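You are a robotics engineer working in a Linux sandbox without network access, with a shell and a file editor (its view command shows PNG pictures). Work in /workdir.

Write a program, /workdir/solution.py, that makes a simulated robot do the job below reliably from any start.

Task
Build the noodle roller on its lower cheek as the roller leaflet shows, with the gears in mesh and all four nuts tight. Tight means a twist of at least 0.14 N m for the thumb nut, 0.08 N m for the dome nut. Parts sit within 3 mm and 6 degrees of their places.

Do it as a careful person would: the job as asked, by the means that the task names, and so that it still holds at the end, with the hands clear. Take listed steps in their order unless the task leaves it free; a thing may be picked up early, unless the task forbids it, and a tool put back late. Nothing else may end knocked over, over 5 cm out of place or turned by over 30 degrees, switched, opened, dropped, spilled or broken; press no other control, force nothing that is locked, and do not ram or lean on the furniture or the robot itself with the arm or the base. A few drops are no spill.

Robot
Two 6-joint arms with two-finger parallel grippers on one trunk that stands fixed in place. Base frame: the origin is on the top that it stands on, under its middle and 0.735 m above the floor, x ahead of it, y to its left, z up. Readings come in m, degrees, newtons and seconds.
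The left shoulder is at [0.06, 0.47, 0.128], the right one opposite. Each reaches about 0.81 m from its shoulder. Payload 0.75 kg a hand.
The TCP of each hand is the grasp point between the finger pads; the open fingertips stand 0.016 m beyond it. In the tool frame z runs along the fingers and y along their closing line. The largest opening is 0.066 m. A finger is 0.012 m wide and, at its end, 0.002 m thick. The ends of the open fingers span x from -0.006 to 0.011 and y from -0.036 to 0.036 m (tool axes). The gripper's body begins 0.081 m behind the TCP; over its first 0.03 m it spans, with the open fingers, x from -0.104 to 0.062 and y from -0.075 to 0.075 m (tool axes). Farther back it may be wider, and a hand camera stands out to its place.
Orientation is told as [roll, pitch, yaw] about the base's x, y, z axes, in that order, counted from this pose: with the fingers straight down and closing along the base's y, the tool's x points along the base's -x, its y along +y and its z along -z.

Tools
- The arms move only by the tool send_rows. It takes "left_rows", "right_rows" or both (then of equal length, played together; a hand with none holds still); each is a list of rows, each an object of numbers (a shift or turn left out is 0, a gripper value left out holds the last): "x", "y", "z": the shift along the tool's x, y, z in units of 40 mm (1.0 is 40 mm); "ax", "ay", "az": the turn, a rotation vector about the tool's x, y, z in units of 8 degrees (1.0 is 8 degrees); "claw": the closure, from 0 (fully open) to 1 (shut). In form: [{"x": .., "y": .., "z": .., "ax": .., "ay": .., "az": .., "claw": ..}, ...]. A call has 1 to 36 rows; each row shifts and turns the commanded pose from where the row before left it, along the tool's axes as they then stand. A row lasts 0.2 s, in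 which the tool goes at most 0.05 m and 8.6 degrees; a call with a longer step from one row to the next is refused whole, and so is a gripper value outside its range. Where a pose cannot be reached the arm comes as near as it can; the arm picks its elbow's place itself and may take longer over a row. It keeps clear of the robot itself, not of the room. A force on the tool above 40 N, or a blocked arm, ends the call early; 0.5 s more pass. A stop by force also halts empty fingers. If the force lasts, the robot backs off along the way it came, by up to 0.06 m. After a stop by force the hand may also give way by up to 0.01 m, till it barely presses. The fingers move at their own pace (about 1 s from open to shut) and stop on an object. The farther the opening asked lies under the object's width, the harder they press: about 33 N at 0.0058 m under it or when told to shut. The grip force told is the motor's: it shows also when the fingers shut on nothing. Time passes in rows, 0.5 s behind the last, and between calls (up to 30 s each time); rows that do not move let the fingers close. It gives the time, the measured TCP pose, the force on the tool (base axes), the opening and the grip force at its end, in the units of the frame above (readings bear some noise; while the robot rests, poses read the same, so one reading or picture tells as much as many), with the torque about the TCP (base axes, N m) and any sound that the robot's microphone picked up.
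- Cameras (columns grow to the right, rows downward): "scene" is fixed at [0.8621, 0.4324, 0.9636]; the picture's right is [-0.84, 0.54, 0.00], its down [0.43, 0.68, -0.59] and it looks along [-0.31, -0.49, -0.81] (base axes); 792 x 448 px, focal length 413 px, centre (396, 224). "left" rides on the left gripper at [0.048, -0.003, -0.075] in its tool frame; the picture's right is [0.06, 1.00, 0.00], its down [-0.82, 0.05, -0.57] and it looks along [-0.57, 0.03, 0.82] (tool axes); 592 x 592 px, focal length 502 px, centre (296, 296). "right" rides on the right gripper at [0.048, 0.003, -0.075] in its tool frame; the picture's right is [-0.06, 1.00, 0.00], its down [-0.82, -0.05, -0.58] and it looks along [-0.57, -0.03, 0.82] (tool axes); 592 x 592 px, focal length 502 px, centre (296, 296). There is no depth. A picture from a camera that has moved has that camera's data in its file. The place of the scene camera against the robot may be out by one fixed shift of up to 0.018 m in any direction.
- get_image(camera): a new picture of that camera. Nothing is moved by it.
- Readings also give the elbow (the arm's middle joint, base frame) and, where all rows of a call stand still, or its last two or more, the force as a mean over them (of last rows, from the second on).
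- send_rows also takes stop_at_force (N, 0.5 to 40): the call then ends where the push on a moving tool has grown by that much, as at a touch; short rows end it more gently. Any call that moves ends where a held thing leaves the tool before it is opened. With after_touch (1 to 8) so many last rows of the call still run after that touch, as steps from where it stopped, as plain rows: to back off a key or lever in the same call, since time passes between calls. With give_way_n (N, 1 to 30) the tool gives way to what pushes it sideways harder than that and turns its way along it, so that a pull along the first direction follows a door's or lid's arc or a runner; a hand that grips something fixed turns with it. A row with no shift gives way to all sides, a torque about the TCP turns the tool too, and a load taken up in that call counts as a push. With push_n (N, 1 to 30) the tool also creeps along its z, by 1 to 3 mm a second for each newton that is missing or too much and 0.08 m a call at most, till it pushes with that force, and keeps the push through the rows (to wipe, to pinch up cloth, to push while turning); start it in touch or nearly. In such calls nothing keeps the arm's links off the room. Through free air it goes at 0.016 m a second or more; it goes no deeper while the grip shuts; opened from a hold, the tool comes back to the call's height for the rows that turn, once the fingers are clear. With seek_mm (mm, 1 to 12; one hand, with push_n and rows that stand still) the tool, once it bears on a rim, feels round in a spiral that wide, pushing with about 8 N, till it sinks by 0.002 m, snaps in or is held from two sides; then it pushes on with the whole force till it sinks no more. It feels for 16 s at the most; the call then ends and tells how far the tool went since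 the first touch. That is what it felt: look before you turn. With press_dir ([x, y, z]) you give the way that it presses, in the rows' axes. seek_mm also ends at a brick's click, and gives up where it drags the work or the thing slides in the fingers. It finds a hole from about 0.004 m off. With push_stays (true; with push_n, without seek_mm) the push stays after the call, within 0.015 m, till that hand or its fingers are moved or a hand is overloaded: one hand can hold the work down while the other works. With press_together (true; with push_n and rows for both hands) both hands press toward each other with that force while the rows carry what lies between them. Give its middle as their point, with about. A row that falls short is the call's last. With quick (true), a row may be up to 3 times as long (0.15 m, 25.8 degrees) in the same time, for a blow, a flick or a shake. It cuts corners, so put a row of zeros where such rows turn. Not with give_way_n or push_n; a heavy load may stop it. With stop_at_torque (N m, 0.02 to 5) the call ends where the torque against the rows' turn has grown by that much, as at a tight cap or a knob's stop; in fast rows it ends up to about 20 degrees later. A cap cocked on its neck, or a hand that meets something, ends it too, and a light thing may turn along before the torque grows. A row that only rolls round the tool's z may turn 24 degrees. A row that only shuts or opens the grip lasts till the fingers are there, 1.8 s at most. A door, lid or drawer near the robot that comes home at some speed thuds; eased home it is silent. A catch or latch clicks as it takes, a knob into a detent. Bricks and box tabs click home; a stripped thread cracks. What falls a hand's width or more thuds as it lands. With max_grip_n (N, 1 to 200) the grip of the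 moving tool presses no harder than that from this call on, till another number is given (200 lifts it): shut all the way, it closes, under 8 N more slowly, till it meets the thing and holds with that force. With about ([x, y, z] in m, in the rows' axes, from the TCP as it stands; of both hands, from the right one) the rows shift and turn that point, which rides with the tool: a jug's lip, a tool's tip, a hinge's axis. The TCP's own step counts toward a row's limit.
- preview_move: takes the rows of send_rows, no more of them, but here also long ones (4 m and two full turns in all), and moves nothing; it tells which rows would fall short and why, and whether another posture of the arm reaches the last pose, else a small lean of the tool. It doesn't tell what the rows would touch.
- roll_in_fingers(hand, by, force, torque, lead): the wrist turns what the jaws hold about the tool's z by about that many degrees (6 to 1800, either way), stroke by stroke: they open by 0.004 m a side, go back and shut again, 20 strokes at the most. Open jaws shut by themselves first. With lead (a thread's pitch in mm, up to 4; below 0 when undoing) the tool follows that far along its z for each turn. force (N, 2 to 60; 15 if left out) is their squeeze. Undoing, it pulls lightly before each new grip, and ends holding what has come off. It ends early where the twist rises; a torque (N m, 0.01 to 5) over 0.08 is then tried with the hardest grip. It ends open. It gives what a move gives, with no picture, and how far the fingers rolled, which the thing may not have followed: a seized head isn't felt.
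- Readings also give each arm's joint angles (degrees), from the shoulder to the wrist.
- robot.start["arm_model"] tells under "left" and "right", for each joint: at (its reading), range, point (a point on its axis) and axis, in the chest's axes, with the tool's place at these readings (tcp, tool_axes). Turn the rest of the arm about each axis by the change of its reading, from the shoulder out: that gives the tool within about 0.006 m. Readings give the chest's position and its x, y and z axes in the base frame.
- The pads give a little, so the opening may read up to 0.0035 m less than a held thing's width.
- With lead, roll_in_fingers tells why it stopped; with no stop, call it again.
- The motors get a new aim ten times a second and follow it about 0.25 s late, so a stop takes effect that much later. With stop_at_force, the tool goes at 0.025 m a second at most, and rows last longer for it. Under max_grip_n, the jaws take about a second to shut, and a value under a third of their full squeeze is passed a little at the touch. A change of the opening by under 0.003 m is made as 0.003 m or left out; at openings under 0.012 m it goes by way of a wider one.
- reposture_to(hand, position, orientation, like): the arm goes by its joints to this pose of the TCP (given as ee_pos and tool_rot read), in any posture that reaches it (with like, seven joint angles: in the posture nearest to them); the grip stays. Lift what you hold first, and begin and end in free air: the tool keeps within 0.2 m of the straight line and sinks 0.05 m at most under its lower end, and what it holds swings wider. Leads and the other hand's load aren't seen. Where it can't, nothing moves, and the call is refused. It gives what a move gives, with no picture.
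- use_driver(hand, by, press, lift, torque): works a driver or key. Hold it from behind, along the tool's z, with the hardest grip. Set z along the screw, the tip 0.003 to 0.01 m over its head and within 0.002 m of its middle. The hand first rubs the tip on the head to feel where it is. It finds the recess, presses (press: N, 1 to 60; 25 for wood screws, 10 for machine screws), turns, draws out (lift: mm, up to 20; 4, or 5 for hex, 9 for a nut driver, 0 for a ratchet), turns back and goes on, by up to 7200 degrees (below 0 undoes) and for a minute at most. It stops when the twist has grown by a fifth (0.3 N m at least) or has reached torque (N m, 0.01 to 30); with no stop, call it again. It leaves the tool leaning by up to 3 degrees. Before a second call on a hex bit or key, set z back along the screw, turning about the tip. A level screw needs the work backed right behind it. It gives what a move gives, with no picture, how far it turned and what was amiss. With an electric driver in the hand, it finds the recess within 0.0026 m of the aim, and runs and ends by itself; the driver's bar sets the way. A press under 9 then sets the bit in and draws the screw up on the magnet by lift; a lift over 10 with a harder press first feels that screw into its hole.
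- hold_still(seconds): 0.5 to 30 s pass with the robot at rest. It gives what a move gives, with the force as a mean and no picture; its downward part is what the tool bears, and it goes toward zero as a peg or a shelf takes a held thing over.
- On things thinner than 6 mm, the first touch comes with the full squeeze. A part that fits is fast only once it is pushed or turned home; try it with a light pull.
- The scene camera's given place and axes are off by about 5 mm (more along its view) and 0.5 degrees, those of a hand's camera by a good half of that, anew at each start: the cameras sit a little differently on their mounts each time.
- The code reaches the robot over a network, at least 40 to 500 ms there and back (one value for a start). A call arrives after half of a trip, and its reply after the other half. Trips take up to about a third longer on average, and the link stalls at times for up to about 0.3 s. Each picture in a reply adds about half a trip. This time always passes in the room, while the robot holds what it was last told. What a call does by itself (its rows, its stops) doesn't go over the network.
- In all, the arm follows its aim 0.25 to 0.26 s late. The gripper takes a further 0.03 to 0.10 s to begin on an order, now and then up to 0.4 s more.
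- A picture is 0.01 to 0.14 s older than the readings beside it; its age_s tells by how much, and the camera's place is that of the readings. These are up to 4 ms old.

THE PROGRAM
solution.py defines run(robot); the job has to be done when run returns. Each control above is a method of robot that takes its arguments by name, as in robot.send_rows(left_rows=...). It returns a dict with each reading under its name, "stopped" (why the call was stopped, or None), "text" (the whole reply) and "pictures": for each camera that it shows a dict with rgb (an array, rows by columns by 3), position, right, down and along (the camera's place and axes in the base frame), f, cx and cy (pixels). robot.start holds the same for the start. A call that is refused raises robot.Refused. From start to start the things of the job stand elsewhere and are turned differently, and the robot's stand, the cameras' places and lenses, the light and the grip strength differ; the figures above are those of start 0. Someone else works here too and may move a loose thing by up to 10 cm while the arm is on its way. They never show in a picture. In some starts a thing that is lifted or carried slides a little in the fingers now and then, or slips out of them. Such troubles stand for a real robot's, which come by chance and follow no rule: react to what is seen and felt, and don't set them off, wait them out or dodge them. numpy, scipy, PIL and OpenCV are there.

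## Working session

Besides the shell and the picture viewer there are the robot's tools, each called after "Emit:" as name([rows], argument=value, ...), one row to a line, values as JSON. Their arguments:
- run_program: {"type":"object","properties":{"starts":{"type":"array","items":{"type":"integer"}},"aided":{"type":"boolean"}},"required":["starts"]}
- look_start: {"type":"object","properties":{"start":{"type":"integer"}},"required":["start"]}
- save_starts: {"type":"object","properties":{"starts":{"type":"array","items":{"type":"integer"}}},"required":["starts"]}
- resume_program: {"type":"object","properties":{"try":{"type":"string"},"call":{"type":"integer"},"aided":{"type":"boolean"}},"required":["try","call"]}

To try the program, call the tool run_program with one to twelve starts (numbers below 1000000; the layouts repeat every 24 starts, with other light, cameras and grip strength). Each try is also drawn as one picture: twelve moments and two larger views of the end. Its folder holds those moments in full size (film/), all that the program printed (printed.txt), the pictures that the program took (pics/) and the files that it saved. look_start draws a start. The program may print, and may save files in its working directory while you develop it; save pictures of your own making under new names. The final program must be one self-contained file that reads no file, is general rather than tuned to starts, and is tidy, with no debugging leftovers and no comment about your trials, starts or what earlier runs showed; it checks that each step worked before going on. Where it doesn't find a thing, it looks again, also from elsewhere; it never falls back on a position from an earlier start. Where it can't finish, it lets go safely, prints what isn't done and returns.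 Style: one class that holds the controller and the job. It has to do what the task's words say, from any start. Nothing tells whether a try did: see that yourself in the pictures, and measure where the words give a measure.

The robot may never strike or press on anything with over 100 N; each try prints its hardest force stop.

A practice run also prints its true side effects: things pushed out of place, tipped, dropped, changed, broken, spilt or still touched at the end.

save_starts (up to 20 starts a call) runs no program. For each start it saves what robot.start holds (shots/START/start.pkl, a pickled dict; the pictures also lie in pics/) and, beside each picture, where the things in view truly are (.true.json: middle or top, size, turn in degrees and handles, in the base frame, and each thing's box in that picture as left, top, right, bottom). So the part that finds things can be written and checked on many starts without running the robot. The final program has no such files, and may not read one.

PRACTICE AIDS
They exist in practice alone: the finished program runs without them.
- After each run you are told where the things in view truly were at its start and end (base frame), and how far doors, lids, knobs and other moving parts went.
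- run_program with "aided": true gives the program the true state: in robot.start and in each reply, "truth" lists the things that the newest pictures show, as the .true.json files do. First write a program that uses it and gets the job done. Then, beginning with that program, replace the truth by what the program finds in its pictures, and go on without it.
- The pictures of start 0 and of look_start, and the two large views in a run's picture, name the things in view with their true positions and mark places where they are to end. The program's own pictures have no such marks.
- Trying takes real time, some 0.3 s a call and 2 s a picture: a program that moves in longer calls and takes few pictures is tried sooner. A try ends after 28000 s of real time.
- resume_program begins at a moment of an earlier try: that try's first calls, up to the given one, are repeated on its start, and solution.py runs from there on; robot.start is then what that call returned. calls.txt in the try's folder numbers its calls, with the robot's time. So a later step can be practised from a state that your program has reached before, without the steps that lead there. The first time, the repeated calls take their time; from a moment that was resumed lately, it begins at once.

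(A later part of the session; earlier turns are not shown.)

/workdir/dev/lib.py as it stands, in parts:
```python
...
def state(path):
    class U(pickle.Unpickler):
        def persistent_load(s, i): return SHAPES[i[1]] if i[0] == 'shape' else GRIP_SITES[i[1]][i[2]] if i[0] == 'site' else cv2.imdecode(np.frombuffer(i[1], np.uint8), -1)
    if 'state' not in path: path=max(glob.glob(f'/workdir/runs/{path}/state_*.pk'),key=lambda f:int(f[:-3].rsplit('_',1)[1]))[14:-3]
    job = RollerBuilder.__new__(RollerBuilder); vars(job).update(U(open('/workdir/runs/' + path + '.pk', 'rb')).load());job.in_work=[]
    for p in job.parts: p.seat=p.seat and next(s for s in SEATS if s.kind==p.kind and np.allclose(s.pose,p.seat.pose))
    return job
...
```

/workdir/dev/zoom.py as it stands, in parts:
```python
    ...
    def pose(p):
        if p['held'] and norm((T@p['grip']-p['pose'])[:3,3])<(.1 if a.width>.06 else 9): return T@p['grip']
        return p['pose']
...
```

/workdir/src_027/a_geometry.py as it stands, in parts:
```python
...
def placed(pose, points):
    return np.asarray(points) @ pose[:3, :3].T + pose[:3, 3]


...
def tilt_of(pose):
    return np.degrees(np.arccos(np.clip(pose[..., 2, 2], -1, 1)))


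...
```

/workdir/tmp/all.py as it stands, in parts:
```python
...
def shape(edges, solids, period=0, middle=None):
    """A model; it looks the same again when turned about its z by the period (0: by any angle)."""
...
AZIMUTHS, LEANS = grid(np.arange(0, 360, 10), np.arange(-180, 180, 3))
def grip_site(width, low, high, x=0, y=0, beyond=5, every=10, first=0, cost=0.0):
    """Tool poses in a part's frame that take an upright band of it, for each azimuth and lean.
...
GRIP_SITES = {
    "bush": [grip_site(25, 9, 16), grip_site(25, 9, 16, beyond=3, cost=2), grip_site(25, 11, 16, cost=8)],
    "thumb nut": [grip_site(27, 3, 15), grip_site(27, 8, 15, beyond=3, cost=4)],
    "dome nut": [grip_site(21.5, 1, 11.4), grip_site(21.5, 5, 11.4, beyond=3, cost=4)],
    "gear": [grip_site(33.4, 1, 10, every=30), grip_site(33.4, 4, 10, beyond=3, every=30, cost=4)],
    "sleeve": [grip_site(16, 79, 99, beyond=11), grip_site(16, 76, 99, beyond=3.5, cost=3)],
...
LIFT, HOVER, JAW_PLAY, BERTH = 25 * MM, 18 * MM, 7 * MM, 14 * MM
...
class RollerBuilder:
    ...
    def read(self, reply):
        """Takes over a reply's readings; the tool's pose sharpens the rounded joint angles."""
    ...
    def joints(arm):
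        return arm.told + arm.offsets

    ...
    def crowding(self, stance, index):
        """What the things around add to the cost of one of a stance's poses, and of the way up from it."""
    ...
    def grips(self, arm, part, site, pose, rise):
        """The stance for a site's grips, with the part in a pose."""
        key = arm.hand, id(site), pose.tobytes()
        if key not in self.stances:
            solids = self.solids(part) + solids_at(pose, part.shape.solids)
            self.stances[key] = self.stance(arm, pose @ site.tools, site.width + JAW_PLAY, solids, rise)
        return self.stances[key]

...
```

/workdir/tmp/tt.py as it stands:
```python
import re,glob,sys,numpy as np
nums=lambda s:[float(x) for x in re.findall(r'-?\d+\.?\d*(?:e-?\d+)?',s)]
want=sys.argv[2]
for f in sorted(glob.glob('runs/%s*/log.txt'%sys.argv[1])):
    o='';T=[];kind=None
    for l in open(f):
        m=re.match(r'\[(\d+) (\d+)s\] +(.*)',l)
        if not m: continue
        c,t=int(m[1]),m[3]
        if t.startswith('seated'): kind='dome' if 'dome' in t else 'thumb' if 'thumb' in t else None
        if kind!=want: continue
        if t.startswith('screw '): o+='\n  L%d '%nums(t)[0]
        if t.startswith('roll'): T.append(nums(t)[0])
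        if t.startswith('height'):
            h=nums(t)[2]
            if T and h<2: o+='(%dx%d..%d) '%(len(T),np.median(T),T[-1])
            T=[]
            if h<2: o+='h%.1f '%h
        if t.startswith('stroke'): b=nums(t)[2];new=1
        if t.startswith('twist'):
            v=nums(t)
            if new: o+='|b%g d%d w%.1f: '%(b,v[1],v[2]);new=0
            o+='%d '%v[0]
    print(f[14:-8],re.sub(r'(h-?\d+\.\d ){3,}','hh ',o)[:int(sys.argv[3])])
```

```bash
cd /workdir && grep -E 'CHECK|screw|aside|crank off' runs/027_start98/log.txt | cut -c1-100 | tail -22; sed -n '/CHECK dome/,$p' runs/027_start98/log.txt | grep -v -E ' see ' | cut -c1-110 | head -150 | awk 'NR<=30 || /height|stroke/' | head -70
```

```text
[432 684s] CHECK screw
[432 684s] screw left 44 c101
[807 1400s] CHECK thumb nut
[832 1443s] CHECK screw
[832 1443s] screw left 15 c29
[904 1625s] CHECK thumb nut
[932 1681s] CHECK thumb nut
[957 1729s] CHECK screw
[957 1729s] screw right 10 c23
[1154 2111s] CHECK gear
[1190 2171s] CHECK gear
[1220 2216s] CHECK crank
[1248 2264s] CHECK dome nut
[1272 2298s] CHECK screw
[1272 2298s] aside -40 90.27463947089807
[1272 2298s] crank off -22.0
[1295 2367s] crank off -22.0
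[1310 2393s] crank off -5.8
[1310 2393s] screw right 27 c49
    self.screw(*nuts)
  File "solution.py", line 2410, in screw
[1451 2720s] CHECK end
[1248 2264s] CHECK dome nut
[1252 2272s] pick dome nut left L39 c4  [ 0.03  0.74 -0.01] 0.69
[1260 2281s] grip dome nut [ 0.02  3.06 -0.   -0.49  0.13 -0.88] 0.76 0.0205
[1264 2286s] grip dome nut [ 0.   -0.69  0.    0.45  0.02  0.92] 0.71 0.0205
[1267 2293s]  low 8 0 0.0 [ 0.31 -0.12  5.36]
[1272 2298s] seated dome nut [-0.06  0.15  5.13] yaw -0.0
[1272 2298s] CHECK screw
[1272 2298s] aside -40 90.27463947089807
[1272 2298s] crank off -22.0
[1278 2340s] height [ 0.11 -0.03  6.  ] was 5.1
[1295 2367s] height [-0.64  0.3   6.05] was 6.0
[1295 2367s] crank off -22.0
[1301 2378s] height [-0.09  0.16  6.28] was 6.0
[1310 2393s] height [0.9  0.79 5.3 ] was 6.3
[1310 2393s] crank off -5.8
[1310 2393s] screw right 27 c49
[1314 2430s] height [1.37 0.75 5.2 ] was 5.3
[1322 2444s] height [0.09 0.86 6.36] was 5.2
[1342 2480s] stroke -23 23 bite 5.5 q3 37 rise 1.0
[1353 2498s] stroke -12 24 bite 13.0 q3 41 rise 0.0
[1355 2502s]  start T33 w20.9 6.8 [-1.35 -3.38  0.32]
[1366 2521s] stroke -12 24 bite 13.0 q3 41 rise 0.0
[1368 2525s]  start T39 w20.9 8.3 [-0.54 -0.78  0.36]
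[1379 2545s] stroke -12 24 bite 13.0 q3 41 rise 0.0
[1381 2551s]  start T96 w21.2 8.3 [-1.2  -3.54  0.74]
[1392 2572s] stroke -41 41 bite 8.5 q3 39 rise 1.0
[1393 2580s]  roll T194 w22.7 9.6 [-1.3  -1.15 -4.31]
[1394 2584s]  roll T179 w22.7 9.4 [-2.21 -1.66 -4.64]
[1397 2586s] height [-0.08 -0.15  5.26] was 6.0
[1407 2605s] stroke -41 41 bite 8.5 q3 38 rise -1.2
[1412 2615s] height [-0.29 -0.13  4.88] was 4.9
[1422 2634s] stroke -41 41 bite 8.5 q3 38 rise -2.0
[1440 2697s] height [-0.36 -0.05  2.34] was 1.8
[1450 2716s] stroke -41 41 bite 7.0 q3 39 rise -1.5
    seated = self.run_down(nut, stance, heights[-1])
```

```bash
cd /workdir && cat tmp/st.py; for d in runs/027_*; do echo $d $(grep -E 'CHECK (screw|thumb|gear|crank|dome|end)' $d/log.txt | sed -E 's/\[[0-9]+ ([0-9]+)s\] CHECK (.).*/\2\1/' | tr '\n' ' '); done; grep -h ' start T' runs/027_*/log.txt | cut -c1-80 | head -100 | paste - - | head -40
```

```text
import re,glob,numpy as np,pickle
R=[]
for f in sorted(glob.glob('runs/02[346]_*/log.txt')):
    kind=None;n=0
    for l in open(f):
        m=re.match(r'\[(\d+) (\d+)s\] (.*)',l)
        if not m: continue
        c,t=int(m[1]),m[3]
        nums=lambda s:[float(x) for x in re.findall(r'-?\d+\.?\d*(?:e-?\d+)?',s)]
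        if t.startswith('seated'): kind='dome' if 'dome' in t else 'thumb';n=0
        if t.startswith('screw '): lean=nums(t)[0]
        if t.startswith('height'): h=nums(t)[2]
        if t.startswith('stroke'):
            v=nums(t);bite,q3,rise=v[2],v[4],v[5] if len(v)>5 else 0;k=0;L=v[1]-v[0]
        if t.strip().startswith('roll'):
            v=nums(t);target=max(h-3,0) if h>3.5 else 0
            R.append(dict(run=f[5:-8],c=c,kind=kind,n=n,k=k,h=h,bite=bite,q3=q3,rise=rise,T=v[0],w=v[1],s=np.array(v[3:6]),gap=target+(15 if kind=='thumb' else 11.4)-bite+v[5],lean=lean,L=L));n+=1;k+=1
pickle.dump(R,open('tmp/rolls.pk','wb'))
print(len(R))
for kind in('thumb','dome'):
    print(kind)
    S=[r for r in R if r['kind']==kind and r['h']>3.5 and r['k']<6 and r['w']>(24 if kind=='thumb' else 19.8)]
    for a,b in ((-9,1),(1,2),(2,3),(3,4),(4,5),(5,6),(6,7),(7,8),(8,10),(10,20)):
        x=np.array([np.hypot(*r['s'][:2]) for r in S if a<=r['gap']<b])
        if len(x): print(a,b,len(x),x.mean().round(2),(x>3).mean().round(2),x.max().round(1))
    for n in range(4):
        x=np.array([r['s'] for r in R if r['kind']==kind and r['n']==n and r['h']>3.5]);print('n',n,len(x),x.mean(0).round(2),x.std(0).round(2),np.sort(x[:,2])[[0,1,2,-3,-2,-1]],np.sort(np.hypot(x[:,0],x[:,1]))[-5:].round(1))
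print([ (r['run'],r['c'],r['kind'],r['n'],r['k'],r['h'],round(r['gap'],1),r['T'],r['lean'],r['s'].tolist()) for r in R if np.hypot(*r['s'][:2])>4 and r['h']>3.5][:30])
runs/027_start100 t630 s674 t831 s855 t1027 s1061 g1236 g1276 c1342 d1376 s1406 e1708
runs/027_start102 t620 s659 t1002 s1041 t1210 s1240 g1406 g1442 c1529 c1596
runs/027_start104 t646 s682 t1025 s1059 t1261 s1293 g1484 g1515 c1612 c1665
runs/027_start106 t695 s745 t945 s990 t1213 s1252 g1453 g1507 c1581 d1660 s1710 e2153
runs/027_start109 t593 s621 t808 s839 t1006 s1049 g1226 g1265 c1303 d1341 s1372 e1726
runs/027_start91 t909 s955 t1155 s1195 t1391 s1433 g1613 g1666 c1714 c1783 d1880 s1926 e2357
runs/027_start92 t609 s646 t820 s852 t1017 s1050 g1220 g1255 c1304 d1345 s1379 e1656
runs/027_start93 t617 s663 t952 s990 t1164 s1204 g1393 g1434 c1479
runs/027_start94 t708 s747 t1094 s1139 t1396 s1448 g1841 g1891 e2675
runs/027_start95 t774 s820 t1086 s1129 t1297 s1334 g1516 g1565 c1712
runs/027_start96 t788 s837 t1149 s1192 t1462 s1507
runs/027_start98 t641 s684 t1400 s1443 t1625 t1681 s1729 g2111 g2171 c2216 d2264 s2298 e2720
[458 696s]  start T73 w25.7 7.2 [-0.43 -0.06 -0.36]	[462 704s]  start T81 w26.7 5.3 [-0.37  0.29 -0.49]
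[552 877s]  start T110 w25.7 8.1 [ 0.33 -0.02 -0.12]	[557 886s]  start T104 w26.4 8.9 [ 0.26 -0.05 -0.04]
[655 1090s]  start T20 w26.7 5.3 [-0.   -0.5   0.05]	[659 1098s]  start T71 w25.7 8.7 [ 0.21 -0.18 -0.24]
[861 1456s]  start T111 w21.5 8.9 [ 0.17 -0.13 -0.34]	[866 1465s]  start T95 w20.9 8.8 [ 0.12  0.41 -0.27]
[451 697s]  start T36 w26.4 9.0 [ 0.13  0.77 -0.12]	[458 709s]  start T-20 w26.4 8.7 [ 0.02  0.37 -0.2 ]
[643 1070s]  start T98 w25.7 9.5 [ 0.25  0.18 -0.24]	[648 1079s]  start T111 w26.4 6.1 [-0.23  0.47 -0.39]
[741 1266s]  start T107 w26.4 9.2 [ 0.18 -0.3  -0.39]	[745 1274s]  start T83 w26.1 8.9 [-0.07  0.05 -0.08]
[464 718s]  start T-24 w25.8 8.1 [-0.5  -0.37 -0.57]	[471 729s]  start T2 w26.6 5.3 [-0.43 -0.25 -0.53]
[643 1086s]  start T53 w25.8 7.6 [-0.32  0.74 -0.39]	[647 1093s]  start T65 w26.6 5.5 [-0.1   0.03 -0.3 ]
[776 1329s]  start T81 w26.6 5.8 [ 0.4  -0.16 -0.33]	[780 1337s]  start T56 w25.8 8.6 [ 0.13 -0.04 -0.34]
[429 779s]  start T92 w26.6 5.8 [-0.74 -0.38 -0.1 ]	[435 792s]  start T95 w25.8 9.3 [-0.74 -0.25 -0.38]
[547 1039s]  start T123 w26.6 6.7 [-0.2   0.33 -0.35]	[553 1051s]  start T39 w25.8 8.6 [-0.12 -0.31 -0.44]
[653 1281s]  start T101 w26.0 8.9 [-0.39 -0.24 -0.27]	[659 1291s]  start T124 w26.7 4.6 [-0.6   0.16 -0.08]
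[875 1781s]  start T71 w20.9 8.0 [-0.55  0.68 -0.48]	[883 1798s]  start T101 w21.7 5.0 [-0.15 -0.43 -0.76]
[433 652s]  start T96 w26.6 4.8 [-0.2  -0.46 -0.18]	[438 662s]  start T57 w25.8 7.0 [ 0.35 -0.13 -0.38]
[554 864s]  start T80 w26.2 8.0 [-0.12 -0.73 -0.12]	[559 872s]  start T25 w25.8 5.9 [-0.57  0.96 -0.34]
[657 1077s]  start T109 w26.6 7.6 [ 0.41 -0.29  0.01]	[661 1085s]  start T88 w25.8 7.5 [ 0.5   0.   -0.06]
[862 1444s]  start T88 w21.3 6.9 [-0.03  0.49 -0.2 ]	[868 1454s]  start T70 w21.3 5.4 [-0.4   0.17 -0.16]
[493 990s]  start T113 w26.0 6.8 [ 0.17 -0.08 -0.35]	[497 999s]  start T75 w26.7 5.7 [-0.61 -0.46 -0.16]
[594 1219s]  start T106 w25.8 9.0 [ 0.43  0.69 -0.76]	[598 1229s]  start T94 w26.7 6.0 [ 0.54  0.78 -0.2 ]
[696 1462s]  start T92 w26.5 8.6 [ 0.66 -0.06  0.1 ]	[703 1476s]  start T89 w25.8 9.0 [ 0.8  -0.48 -0.26]
[919 2004s]  start T54 w20.9 9.3 [-0.67 -0.12 -0.2 ]	[924 2016s]  start T110 w21.6 5.4 [-0.51 -0.05 -0.57]
[421 677s]  start T81 w26.4 8.8 [-0.18 -0.22 -0.13]	[425 684s]  start T86 w25.8 8.1 [ 0.02 -0.55 -0.31]
[514 877s]  start T61 w25.8 8.7 [-0.92  0.1   0.07]	[518 885s]  start T79 w26.4 8.6 [-0.74 -0.06  0.28]
[612 1077s]  start T77 w26.0 8.8 [ 0.21 -0.47 -0.28]	[616 1086s]  start T77 w26.4 8.2 [-0.24 -1.05 -0.36]
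[803 1440s]  start T76 w20.8 9.4 [ 0.32  0.   -0.26]	[807 1448s]  start T139 w21.6 5.3 [ 0.17  0.23 -0.3 ]
[431 697s]  start T90 w25.7 5.9 [ 0.59 -0.03 -0.59]	[436 706s]  start T67 w26.5 6.5 [ 0.07 -0.31 -0.21]
[591 1019s]  start T128 w26.5 6.3 [-0.1  -0.19 -0.72]	[598 1032s]  start T91 w26.0 6.3 [-0.29 -0.05 -0.41]
[705 1241s]  start T90 w25.7 6.8 [-0.13 -0.12 -0.03]	[709 1250s]  start T98 w26.5 6.9 [-0.05 -0.59 -0.38]
[452 786s]  start T40 w26.3 5.6 [-0.08 -0.17 -0.34]	[456 794s]  start T54 w25.9 7.8 [ 0.16  0.07 -0.07]
[635 1167s]  start T102 w25.9 8.6 [ 0.12 -0.56 -0.21]	[640 1177s]  start T91 w26.6 5.1 [ 0.07 -0.51  0.01]
[796 1488s]  start T71 w26.6 5.1 [ 0.37 -0.1  -0.4 ]	[801 1498s]  start T95 w26.3 5.7 [-0.34 -0.44 -0.33]
[475 856s]  start T95 w26.6 7.8 [-0.3  -0.41 -0.1 ]	[480 866s]  start T90 w25.8 5.3 [-0.12 -0.84 -0.22]
[627 1155s]  start T71 w25.8 6.7 [-1.3   0.57 -0.19]	[634 1167s]  start T122 w26.6 4.5 [-0.84 -0.46 -0.13]
[725 1361s]  start T72 w26.6 7.7 [-0.49 -0.13 -0.35]	[730 1371s]  start T128 w25.8 7.3 [-0.95 -0.49 -0.41]
[472 882s]  start T48 w26.2 9.1 [-0.39  0.08 -0.68]	[479 896s]  start T98 w26.5 8.8 [-0.84 -0.17 -0.59]
[617 1233s]  start T72 w26.5 9.0 [ 0.14  0.11 -0.31]	[624 1246s]  start T-1 w25.8 8.0 [ 0.37 -1.05 -0.67]
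[761 1546s]  start T70 w25.8 7.6 [-1.73 -0.37 -1.22]	[770 1563s]  start T118 w26.7 5.9 [-0.75 -0.21 -0.4 ]
[454 723s]  start T-3 w25.6 7.8 [-0.09 -0.57  0.04]	[458 729s]  start T85 w25.9 8.4 [-0.1  -0.05 -0.36]
[462 735s]  start T94 w26.6 5.7 [-0.25  0.04 -0.16]	[469 745s]  start T58 w25.6 7.1 [-0.18 -0.2  -0.25]
```

```bash
cd /workdir && sed -i "s#runs/02\[346\]_\*#runs/027_*#" tmp/st.py && python3 tmp/st.py | grep -E '^(n |thumb|dome|\[)' | cut -c1-1500; python3 tmp/tt.py '027_' dome 300 | head -30
```

```text
thumb
n 0 36 [-0.   -0.95 -1.6 ] [1.51 0.93 1.69] [-5.02 -4.46 -4.    1.05  1.86  2.47] [2.9 3.  3.6 3.7 3.8]
n 1 36 [ 0.01 -0.91 -1.48] [1.3  0.97 2.14] [-5.14 -4.17 -4.09  1.84  1.94  6.43] [2.6 2.7 2.8 2.8 3.2]
n 2 36 [ 0.   -0.63 -1.11] [1.17 1.04 1.79] [-5.05 -4.07 -3.37  1.75  2.3   3.37] [2.2 2.3 2.5 2.8 3.1]
n 3 36 [ 0.02 -0.74 -0.46] [1.38 0.93 1.88] [-3.31 -3.25 -2.83  2.4   2.81  5.67] [2.4 2.5 2.7 3.1 3.2]
dome
n 0 6 [ 0.23 -0.1  -2.71] [0.99 0.66 1.17] [-4.31 -3.56 -2.88 -2.86 -2.04 -0.62] [0.8 0.8 1.  1.7 1.9]
n 1 6 [ 0.27 -0.5  -2.35] [1.3  0.8  1.56] [-4.64 -3.59 -3.09 -1.67 -0.98 -0.13] [0.7 0.9 1.3 2.3 2.8]
n 2 6 [ 0.36 -0.55 -1.12] [0.97 1.13 2.3 ] [-5.   -2.93 -1.22 -0.34  1.05  1.7 ] [0.9 1.1 1.3 2.3 2.5]
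n 3 6 [ 0.18 -0.58 -0.96] [1.02 1.08 2.02] [-3.96 -2.87 -1.47 -0.09  0.72  1.88] [1.  1.  1.5 2.2 2.4]
[]
100 
  L10 (12x92..104) h-0.3 |b8.5 d90 w20.7: 34 92 72 104 89 114 |b8.5 d90 w20.5: 73 79 58 125 141 183 165 |b8.5 d90 w20.9: 121 106 130 128 130 201 217 209 |b8.5 d90 w20.4: 124 134 186 143 156 191 212 261 253 269 (2x95..102) h-0.5 |b8.5 d87 w20.8: 172 183 283 h-0.6 h-1.0 
102 
104 
106 
  L7 (12x123..123) h1.9 (9x111..136) h-0.2 |b8.5 d90 w20.7: 144 91 94 123 86 164 |b8.5 d90 w20.5: 117 174 162 163 143 187 155 158 210 |b8.5 d90 w20.8: 162 157 114 169 179 189 206 207 182 194 |b8.5 d90 w20.4: 131 216 204 208 205 207 170 157 193 187 (2x185..174) h-0.7 |b8.5 d90 w20.5: 229 215 250 212
109 
  L10 (7x111..100) h0.3 h1.3 (7x143..189) h-0.4 |b7 d90 w20.5: 126 154 168 167 154 150 |b7 d90 w20.5: 171 250 248 197 204 242 216 262 hh 
91 
  L10 (13x105..92) h-0.3 |b7 d90 w20.5: 181 102 105 89 73 141 |b7 d90 w20.7: 140 125 110 142 182 193 118 |b7 d90 w20.5: 104 128 155 132 106 137 134 137 |b7 d90 w20.7: 162 176 160 142 128 183 183 128 201 (2x120..119) h-1.0 |b7 d90 w20.7: 132 180 156 187 245 222 169 244 218 |b7 d90 w20.5: 213 168 188
92 
  L14 (14x113..144) h-0.6 |b7 d90 w20.8: 140 122 191 147 134 170 |b7 d90 w20.6: 185 138 163 202 187 249 283 247 |b7 d90 w20.4: 283 150 223 230 290 h-0.9 h-0.8 
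93 
94 
95 
96 
98 
  L27 
```

```bash
cd /workdir && for s in 95 100 104 91; do echo == $s; grep -n -v -E ' roll | twist | see | stroke | height ' runs/027_start$s/log.txt | grep -B3 -A7 TROUBLE | cut -c1-140 | cut -d: -f2- | head -42; done
```

```text
== 95
[369 634s] seated bush [0.09 0.22 0.36] yaw -0.1
[369 634s] CHECK bush
[375 650s] pick bush left L42 c4  [ 0.75 -1.94  0.  ] 0.13
[375 650s] TROUBLE the bush is not where it was
[387 683s] confirm bush [-13.7  -14.05   4.99  -5.01 -41.04  14.9 ] 0.29
[387 683s] detect bush 0.44 [310.  32.   9.]
[387 683s] detect bush 0.49 [246.  72.  21.]
[387 683s] detect bush 0.53 [ 310. -108.    9.]
[387 683s] detect bush 0.69 [246. 176.  21.]
[392 702s] pick bush left L-98 c24 stage [-0.41 -0.77 -0.  ] 0.32
[392 702s] TROUBLE the bush is not where it was
[402 726s] confirm bush [-20.78  24.69 -10.85  -0.72  11.   -17.57] 0.69
[402 726s] detect bush 0.83 [162. 156.  21.]
[407 740s] pick bush left L-30 c2  [-0.26  0.02 -0.  ] 0.90
[415 752s] grip bush [-0.6   1.34 -0.    1.34  0.01  0.68] 0.78 0.0235
[419 757s] grip bush [-0.55  0.14  0.   -0.14  0.04  0.1 ] 0.77 0.0235
[421 762s]  low 8 0 0.0 [ 0.67  0.85 45.15]
[422 764s]  low 8 0 0.0 [-0.4  -0.57 39.19]
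--
[822 1565s] seated gear [-0.17 -0.57 -0.24] yaw -1.0
[822 1565s] CHECK gear
[828 1581s] pick gear right L-77 c30 stage [-2.09 -0.37 -0.  ] 0.50
[833 1589s] TROUBLE the fingers missed the gear
[843 1608s] confirm gear [  5.35 -11.32   3.14   8.41   6.05  -3.19] 0.78
[847 1615s] pick gear right L-68 c30 stage [0.35 0.58 0.05] 0.72
[856 1629s] grip gear [-0.26  0.58  0.05 -2.18 -0.2  -0.6 ] 0.87 0.0322
[859 1638s] grip gear [-0.02 -0.07 -0.2   0.06 -0.03  0.04] 0.90 0.0322
[874 1660s] confirm gear [ 0.28  0.51  0.02  0.03  0.47 -1.76] 0.81
[879 1673s] pick gear right L45 c13  [ 0.12 -0.9   0.08] 0.85
[886 1681s] grip gear [ 0.03 -0.34  2.2   0.38 -0.09  0.69] 0.83 0.0322
== 100
[742 1276s] seated gear [-0.22 -0.48 -0.2 ] yaw 0.9
[742 1276s] CHECK gear
[747 1289s] pick gear left L-63 c9  [0.34 0.37 0.  ] 0.41
[747 1289s] TROUBLE the gear is not where it was
[756 1303s] confirm gear [ 0.73 -6.59  0.6   1.71  0.   -0.55] 0.81
[760 1308s] pick gear left L-57 c7  [-0.02 -0.   -0.04] 0.84
[767 1318s] grip gear [ 0.13 -0.75 -0.21  0.84  0.06  0.63] 0.82 0.0322
[772 1327s] grip gear [ 0.01 -0.13 -0.57  0.45 -0.16 -0.13] 0.74 0.0322
[776 1332s]  low 8 0 0.0 [-0.82  0.59 29.52]
[777 1333s]  low 8 0 0.0 [ 0.05  0.41 20.65]
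[778 1334s]  low 8 0 0.0 [ 0.09  0.12 11.96]
== 104
[876 1527s] pick gear right L-35 c5  [-0.36  0.45 -0.03] 0.88
[889 1545s] grip gear [-0.19 -0.15 -0.12  0.27 -0.06  0.57] 0.90 0.0323
[890 1547s]   !! send_rows ['stopped in row 5 (right hand): the held thing left the tool; the commanded pose is now the measured one']
[890 1547s] TROUBLE the right arm reported: stopped in row 5 (right hand): the held thing left the tool; the commanded pose is now the m
[903 1569s] confirm gear [-19.43 -15.57  22.19   0.34  21.26 -24.45] 0.27
[903 1569s] detect gear 0.79 [ 150. -120.   21.]
[908 1583s] pick gear right L-35 c4  [-0.5   0.47  0.01] 0.89
[916 1594s] grip gear [ 0.07 -0.02  0.14  0.72 -0.06  0.14] 0.92 0.0323
[920 1600s] grip gear [-0.1  -0.16 -0.14  0.47 -0.03 -0.26] 0.82 0.0323
[922 1604s]  low 8 0 0.0 [-0.49 -1.54 26.08]
[923 1605s]  low 8 0 0.0 [-1.07 -0.28 14.01]
== 91
[91 146s] CHECK bush
[96 187s] pick bush right L-35 c3  [ 1.27 -0.43  0.05] 0.63
[101 196s]   !! send_rows ['stopped in row 6 (right hand): the held thing left the tool; the commanded pose is now the measured one']
[101 196s] TROUBLE the right arm reported: stopped in row 6 (right hand): the held thing left the tool; the commanded pose is now the mea
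[114 221s] confirm bush [  0.19  -0.03 -10.59  -1.14   1.   -28.11] 0.87
[114 221s] order 3.6686383700681215 5.373331933361111
[114 221s] order 3.0769969867959106 4.82791165603984
[119 260s] pick bush right L-35 c3  [ 0.23 -0.01  0.05] 0.80
[128 272s] grip bush [ 0.06  0.01 -0.   -0.76  0.06  0.54] 0.85 0.0237
[132 280s] grip bush [ 0.04  0.55  0.    0.49 -0.02 -0.15] 0.87 0.0235
[136 286s]  low 8 0 0.0 [0.32 0.63 4.32]
--
[142 292s] CHECK bush
[146 320s] pick bush right L6 c4  [-0.06  0.12  0.02] 0.84
[150 329s]   !! send_rows ['stopped in row 9 (right hand): the held thing left the tool; the commanded pose is now the measured one']
[150 329s] TROUBLE the right arm reported: stopped in row 9 (right hand): the held thing left the tool; the commanded pose is now the mea
[163 352s] confirm bush [  0.36  -0.52 -12.44   0.39   0.23 -25.65] 0.89
[168 381s] pick bush right L6 c4  [-0.43 -0.2   0.01] 0.85
[175 393s] grip bush [0.09 0.61 0.   0.24 0.01 0.46] 0.82 0.0235
[180 408s] grip bush [ 0.05 -2.52 -0.    0.2  -0.09 -0.51] 0.81 0.0235
[182 413s]  low 8 0 0.0 [0.66 0.92 7.95]
[183 416s]  low 2 2 1.3 [-0.26 -0.49  2.43]
[184 418s]  low 8 0 0.0 [-0.06  0.16 -0.31]
```

```bash
cd /workdir && OMP_NUM_THREADS=1 python3 dev/tw.py 027_start95 826 835 | cut -c1-220 | head -30; cat > tmp/q.py <<'E'
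exec(open('/workdir/dev/lib.py').read())
for n in ('027_start94/state_956','027_start94/state_1407','027_start95/state_822'):
    job=state(n);job.stances={};job.failures=[]
    p=max((p for p in job.parts if p.kind=='gear' and p.home is None),key=lambda p:p.pose[0,3])
    print(n,placed(p.pose,p.shape.middle)*1e3,p.pose[:3,2])
    for arm in job.arms.values():
      for nm,site in zip('0 1 e30b7 anyb7 any1b7 anyb5'.split(),GRIP_SITES['gear']+[grip_site(33,4,10,beyond=7,every=30),grip_site(33,4,10,beyond=7),grip_site(33,1,10,beyond=7),grip_site(33,4,10,beyond=5)]):
        st=job.grips(arm,p,site,p.pose,LIFT)
        c=st.cost+site.cost;ok=np.flatnonzero(np.isfinite(c))
        tot=np.array([c[i]+job.crowding(st,i) for i in ok])
        if len(ok): print(nm,arm.hand,len(ok),np.isfinite(tot).sum(),[(int(AZIMUTHS[ok[i]]),int(LEANS[ok[i]]),round(float(tot[i])),int(st.joints[ok[i]][2]),int(180-tilt_of(p.pose@site.tools[ok[i]]))) for i in np.argsort(tot)[:4] if np.isfinite(tot[i])])
E
OMP_NUM_THREADS=1 python3 tmp/q.py; grep -n -A8 'def joint_margin' src/a_geometry.py; grep -n -B1 -A22 'def hand_points' src/a_geometry.py
```

```text
826 r r15 yaw 108.4 tip [264.  -40.7  43.2] w45.1 g0 T-24 F [-14. -11.   0.] t1579
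827 r r5 yaw 108.2 tip [261.  -38.6  33.1] w45.1 g0 T-131 F [-14. -11.   0.] t1581
829 r r5 yaw 113.1 tip [259.6 -39.4  17.3] w45.1 g0 T-51 F [-14. -11.   0.] t1583
830 r r4 yaw 113.2 tip [259.7 -37.6  16.5] w45.1 g0 T59 F [-14. -11.   2.] t1585
831 r r4 yaw 113.0 tip [260.1 -38.6  16. ] w45.1 g0 T115 F [-14. -11.   1.] t1586
832 r r4 yaw 113.1 tip [259.9 -38.6  16.2] w45.1 g0 T71 F [-14. -10.   2.] t1588
833 r r1 yaw 113.2 tip [260.8 -37.9  17.7] w28.0 g30 T-30 F [-7. -6.  1.] t1589
834 r r1 yaw 113.2 tip [261.  -37.9  17.8] w35.0 g0 T30 F [-5. -4.  1.] t1590
835 r r26 yaw -39.9 tip [232.8 -74.8 178. ] w35.0 g0 T73 F [-12.  -8.  -3.] t1596
027_start94/state_956 [257.61  12.51  13.65] [0.53 0.01 0.85]
0 left 13 1 [(60, -75, 42, 35, 55)]
1 left 14 2 [(60, -75, 19, 35, 55), (60, -78, 44, 41, 57)]
e30b7 left 11 0 []
anyb7 left 24 0 []
any1b7 left 24 1 [(60, -75, 44, 33, 55)]
anyb5 left 26 1 [(60, -75, 16, 34, 55)]
027_start94/state_1407 [263.33   8.28  11.99] [0.41 0.   0.91]
0 left 4 0 []
1 left 6 0 []
e30b7 left 5 0 []
anyb7 left 16 1 [(70, -75, 38, 41, 58)]
any1b7 left 13 0 []
anyb5 left 18 2 [(70, -75, 38, 42, 58), (70, -72, 40, 37, 55)]
027_start95/state_822 [254.63 -41.21  15.  ] [ 0.63 -0.    0.78]
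0 right 8 4 [(150, -78, 8, 36, 43), (330, 75, 9, 34, 40), (330, 78, 12, 40, 43), (150, -81, 33, 42, 46)]
1 right 9 6 [(150, -81, 11, 43, 46), (150, -78, 11, 37, 43), (150, -84, 11, 47, 49), (330, 75, 12, 34, 40)]
e30b7 right 8 4 [(150, -81, 8, 40, 46), (150, -78, 8, 34, 43), (330, 75, 12, 31, 40), (330, 78, 12, 38, 43)]
anyb7 right 26 10 [(150, -81, 8, 40, 46), (150, -78, 8, 34, 43), (140, -84, 9, 32, 46), (160, -75, 9, 35, 44)]
any1b7 right 28 8 [(150, -78, 9, 35, 43), (160, -78, 10, 43, 47), (160, -75, 10, 36, 44), (330, 75, 11, 32, 40)]
anyb5 right 30 14 [(140, -87, 7, 39, 49), (150, -78, 7, 35, 43), (150, -81, 7, 42, 46), (140, -84, 7, 34, 46)]
164:def joint_margin(joints):
165-    """How far the joints are from their limits, and the wrist from passing over the shoulder."""
166-    to_limits = np.minimum(joints - JOINT_LOW, JOINT_HIGH - joints).min(-1)
167-    return np.minimum(to_limits, 3 * (joints @ (0, 1, 0.5, 0, 0, 0) - 5))
168-
169-
170-def box_points(low, high, spacing=11):
171-    """Points over the faces of a box; all in mm."""
172-    ranges = [np.linspace(a, b, 2 + int((b - a) / spacing)) for a, b in zip(low, high)]
204-
205:def hand_points(opening):
206-    finger = FINGER + (0, opening / 2, 0)
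207-    return np.vstack([finger, finger * (1, -1, 1), HAND_BODY])
208-
209-
210-# ---------------------------------------------------------------- solids
211-
212-def block(low, high):
213-    """A box between two corners given in mm."""
214-    low, high = np.array(low) * MM, np.array(high) * MM
215-    return Record(pose=shift(*(low + high) / 2), half=(high - low) / 2, round=False)
216-
217-
218-def drum(radius, bottom, top, x=0, y=0):
219-    """An upright cylinder given in mm."""
220-    return Record(pose=shift(x * MM, y * MM, (bottom + top) * MM / 2),
221-                  half=np.array([radius, radius, (top - bottom) / 2]) * MM, round=True)
222-
223-
224-def solids_at(pose, solids):
225-    return [Record(pose=pose @ solid.pose, half=solid.half, round=solid.round) for solid in solids]
226-
227-
```

```bash
cd /workdir && grep -A1 -E 'pick gear \w+ L-?([6-9][0-9]|1[01][0-9]) ' runs/0{19,22,23,24,25,26,27}_*/log.txt | grep -v '^--' | cut -c6-150; echo; grep -B1 'fingers missed' runs/0{22,23,24,25,26}_*/log.txt | grep -v '^--' | cut -c6-150 | head -30; grep -n -A42 '^def track' src/c_vision.py; grep -n 'PARKED =\|^FINGERTIP\|JOINT_LOW' src/a_geometry.py
```

```text
024_start47/log.txt:[646 1225s] pick gear left L-66 c21  [ 1.3  -0.11  0.02] 0.76
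024_start47/log.txt-[654 1237s] grip gear [-1.18  3.28 16.74 -9.09 -0.57  0.14] 0.80 0.0322
024_start47/log.txt:[677 1276s] pick gear right L-77 c29 stage [-1.63  5.89  0.  ] 0.57
024_start47/log.txt-[684 1287s] grip gear [ -0.45  -7.84 -10.72 -11.22   0.13  -1.47] 0.83 0.0322
024_start52/log.txt:[821 1726s] pick gear left L-63 c9  [ 0.79  0.09 -0.01] 0.41
024_start52/log.txt-[821 1726s] TROUBLE the gear is not where it was
027_start100/log.txt:[747 1289s] pick gear left L-63 c9  [0.34 0.37 0.  ] 0.41
027_start100/log.txt-[747 1289s] TROUBLE the gear is not where it was
027_start94/log.txt:[962 1915s] pick gear left L-75 c40 stage [ 0.02  1.21 -0.02] 0.55
027_start94/log.txt-[968 1926s] TROUBLE the fingers missed the gear
027_start95/log.txt:[798 1532s] pick gear left L-66 c22  [1.74 0.22 0.08] 0.72
027_start95/log.txt-[806 1544s] grip gear [ 0.38  0.2  -0.09 -2.35 -0.   -0.04] 0.69 0.0322
027_start95/log.txt:[828 1581s] pick gear right L-77 c30 stage [-2.09 -0.37 -0.  ] 0.50
027_start95/log.txt-[833 1589s] TROUBLE the fingers missed the gear
027_start95/log.txt:[847 1615s] pick gear right L-68 c30 stage [0.35 0.58 0.05] 0.72
027_start95/log.txt-[856 1629s] grip gear [-0.26  0.58  0.05 -2.18 -0.2  -0.6 ] 0.87 0.0322

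023_start25/log.txt-[123 197s] pick bush right L-48 c10  [ 0.01 -0.25 -0.02] 0.87
023_start25/log.txt:[128 202s] TROUBLE the fingers missed the bush
023_start25/log.txt-[144 241s] pick bush right L-57 c16  [-0.76  0.12 -0.07] 0.77
023_start25/log.txt:[148 246s] TROUBLE the fingers missed the bush
024_start47/log.txt-[705 1322s] pick gear right L-48 c14  [ 0.16  0.37 -0.04] 0.85
024_start47/log.txt:[710 1328s] TROUBLE the fingers missed the gear
024_start48/log.txt-[1019 2080s] pick crank left L-48 c29 stage [13.58 -0.82  0.  ] 0.38
024_start48/log.txt:[1023 2088s] TROUBLE the fingers missed the crank
024_start56/log.txt-[1059 1905s] seated dome nut [-0.05  0.35 37.52] yaw 0.3
024_start56/log.txt:[1065 1914s] TROUBLE the fingers missed the dome nut
458:def track(shape, pose, views, pivot, spread, blockers, enough, gain=0.06):
459-    """A model's pose fitted to the views, and the share seen of it; if that is too low, it is sought more widely."""
460-    def fitted(guess, first_reaches):
461-        for sharpness, reaches in ((1.6, first_reaches), (4, (4, 3, 2, 2))):
462-            close = closeups(views, placed(guess, shape.middle), shape.radius + 5 * MM, sharpness)
463-            guess = fit_shape(shape, guess, close, spread, reaches, blockers, pivot)
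464-        return guess, agreement(shape, guess, close, blockers)
465-
466-    fits, spread = [fitted(pose, (6, 5, 4, 3))], np.array(spread)
467-    if fits[0][1] < enough:
468-        wider = (fitted(guess, (4, 3, 3)) for guess in scan(shape, pose, views, pivot, 3 * spread * (spread >= 1), blockers))
469-        fits += [fit for fit in wider if fit[1] > fits[0][1] + gain]
470-    return max(fits, key=lambda fit: fit[1])
471-
472-
473-def search(shape, attitudes, views, place, reach, blockers, grounds):
474-    """The pose and the share seen of a part resting near a place, in one of the attitudes on one of the grounds."""
475-    surroundings = place + np.c_[circle(max(reach - 0.02, 0), count=5), [8 * MM] * 5]
476-    views = varied([view for view in views if in_sight(view, surroundings, blockers).sum() > 1], place, 5)
477-    coarse, half = closeups(views[:4], place, shape.radius + reach, 1.4), int(1.4 * reach / MM) + 12
478-    if not coarse:
479-        return None, 0.0
480-    windows = [edge_windows(view, half) for view in coarse]
481-    steps = np.arange(-reach, reach + MM, 1.5 * MM)
482-    shifts = np.stack(grid(steps, steps, grounds - np.mean(grounds)), 1)
483-    cells = [np.clip(np.round(project(view, place + shifts) - project(view, place)), -half, half).astype(int) + half
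484-             for view in coarse]
485-    guesses, near = [], [solid for solid in blockers if distances(place, solid) < 1.5 * reach]
486-    for attitude in attitudes:
487-        pose = resting(shape, attitude, (*place[:2], np.mean(grounds)))
488-        score = np.zeros(len(shifts))
489-        for view, window, cell in zip(coarse, windows, cells):
490-            outline = outline_in(view, shape.edges, pose, solids_at(pose, shape.solids[:4]))
491-            columns, rows = np.round(outline.pixels).astype(int).T
492-            seen = window[np.round(heading(outline.normals) / 22.5).astype(int) % 8, rows, columns]
493-            score += np.tensordot(outline.lengths.astype(np.float32), seen, 1)[cell[:, 1], cell[:, 0]]
494-        for solid in near:
495-            score *= distances(placed(pose, shape.middle) + shifts, solid) > 2 * MM
496-        guesses.append((score.max(), shift(*shifts[score.argmax()]) @ pose))
497-    guesses = [pose for _, pose in sorted(guesses, key=lambda guess: -guess[0])]
498-    tilts = [round(float(tilt_of(pose))) for pose in guesses]
499-    guesses = [pose for rank, pose in enumerate(guesses) if tilts[:rank].count(tilts[rank]) < 2][:14]
500-    guesses = [fit_shape(shape, pose, coarse, [10, 10, 10, 3, 3, 3], (4, 3, 3, 2)) for pose in guesses]
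110:JOINT_LOW = np.array([-110, -70, 27, -125, 16, -171])
121:PARKED = np.array([-15.0, -25, 95, 0, 70, 0])
124:FINGERTIP = np.array([3.4, 0, 16.5]) * MM
166:    to_limits = np.minimum(joints - JOINT_LOW, JOINT_HIGH - joints).min(-1)
```

```bash
cd /workdir && for d in runs/02[467]_*; do echo ${d:5} $(grep -E 'crank off|seated crank|aside|mesh' $d/log.txt | sed -E 's/\[[0-9]+ [0-9]+s\] //; s/seated crank \[.*\] yaw/S/; s/crank off/off/; s/([0-9]\.[0-9])[0-9]+/\1/g' | tr '\n' ';' | cut -c1-150); done; grep -n -A8 'def roller_shape' src/b_shapes.py
```

```text
024_start43 mesh 12.0 0.3;S 0.7;off 5.4;off 1.7;
024_start44 mesh 16.3 -1.5;S 0.5;off 3.6;off 3.1;off 1.7;
024_start45
024_start46
024_start47 mesh 104.4 0.8;mesh 104.7 0.0;mesh 104.7 4.9;S 1.5;off 2.7;
024_start48 mesh 8.3 7.8;S 2.8;
024_start50 mesh 96.2 4.6;S 1.6;off 2.1;
024_start52 mesh -72.3 0.3;S 0.4;off 4.7;off 1.5;
024_start54 mesh 18.8 -4.3;S 2.1;off 6.4;off -0.2;
024_start56 mesh 15.6 0.4;S -0.9;
024_start58 mesh 13.1 3.1;mesh 14.9 2.9;mesh 15.0 7.6;mesh 19.1 -1.9;mesh 10.6 16.7;mesh 23.0 -11.6;S -14.8;S -2.4;off 20.0;off 5.8;off 1.2;
024_start61 mesh 100.5 4.5;S 0.5;off -0.5;
026_start73 mesh 109.1 -0.8;S 0.9;aside -40 83.0;off -22.0;off -18.9;off -1.9;off 22.0;off 17.9;off 4.9;off 3.0;
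026_start75 mesh 191.4 3.3;S 4.0;aside None 38.2;off 4.9;off 0.5;
026_start77 mesh 15.6 -3.2;S -0.4;aside None 41.6;off 4.4;off 2.7;
026_start79 mesh 92.1 13.7;S -0.5;aside None 31.8;off -0.9;
026_start81 mesh 104.9 -3.8;S 1.8;aside None 37.4;off 3.0;
026_start83 mesh -75.1 0.9;S 0.0;aside None 33.6;off 7.5;off 3.4;off 3.0;
026_start84 mesh 102.7 2.4;S 0.1;aside 40 83.0;off 22.0;off 21.9;off -0.9;aside None 43.6;off -22.0;off -18.6;off -4.4;off -1.1;
026_start86 mesh 101.5 3.9;S -3.0;aside 40 175.4;off 22.0;off 17.5;off 5.1;aside None 22.9;off -22.0;off -18.5;off -4.2;off -3.4;off -2.5;
026_start87 mesh 106.4 -2.0;S -1.8;aside None 30.6;aside None 30.7;aside None 30.8;aside None 31.8;aside None 32.8;aside None 33.8;
026_start88 mesh 17.2 -1.5;S -0.8;aside None 38.9;off 1.3;
026_start89 mesh 95.4 11.7;mesh 105.0 -2.0;S 0.6;aside None 31.2;off -1.8;
026_start90 mesh 191.3 4.0;S 0.4;aside None 30.6;off -11.9;off -3.2;off -1.5;
027_start100 mesh -72.8 0.5;S 2.3;aside None 30.6;off 1.8;
027_start102 mesh 14.0 -0.0;mesh 15.8 -1.5;mesh 14.9 0.4;
027_start104 mesh 11.9 2.8;
027_start106 mesh -168.7 2.5;mesh -163.4 -2.6;S 1.4;aside None 28.5;off 4.4;off 3.7;off 3.8;off 2.3;
027_start109 mesh 101.9 -0.1;S 1.9;aside None 39.5;off 5.9;off 1.9;
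027_start91 mesh 9.5 2.5;S 1.4;aside None 34.7;off 8.0;off 2.5;
027_start92 mesh 7.6 8.6;S -0.2;aside None 37.6;off 2.1;
027_start93 mesh 12.8 2.6;
027_start94
027_start95 mesh 100.3 3.7;
027_start96
027_start98 mesh -80.6 6.1;S -3.6;aside -40 90.2;off -22.0;off -22.0;off -5.8;
83:def roller_shape(square_top, thread_top=None):
84-    edges = (turned([(4.9, 0), (6, 1.1), (6, 13)], count=24) + prism(circle(14), 13, 103.4, spacing=3)
85-             + prism(circle(6, count=24), 103.4, 123)
86-             + loft([(square(7.7), 123), (square(7.7), square_top - 0.5), (square(6.8), square_top)]))
87-    solids = [drum(6, 1, 13), drum(14, 13, 103.4), drum(6, 103.4, 123),
88-              block((-3.8, -3.8, 123), (3.8, 3.8, square_top - 0.5))]
89-    if thread_top:
90-        edges += turned([(2.85, square_top), (2.85, thread_top - 1.2), (1.7, thread_top)], count=16)
91-        solids.append(drum(2.85, square_top, thread_top - 0.8))
```

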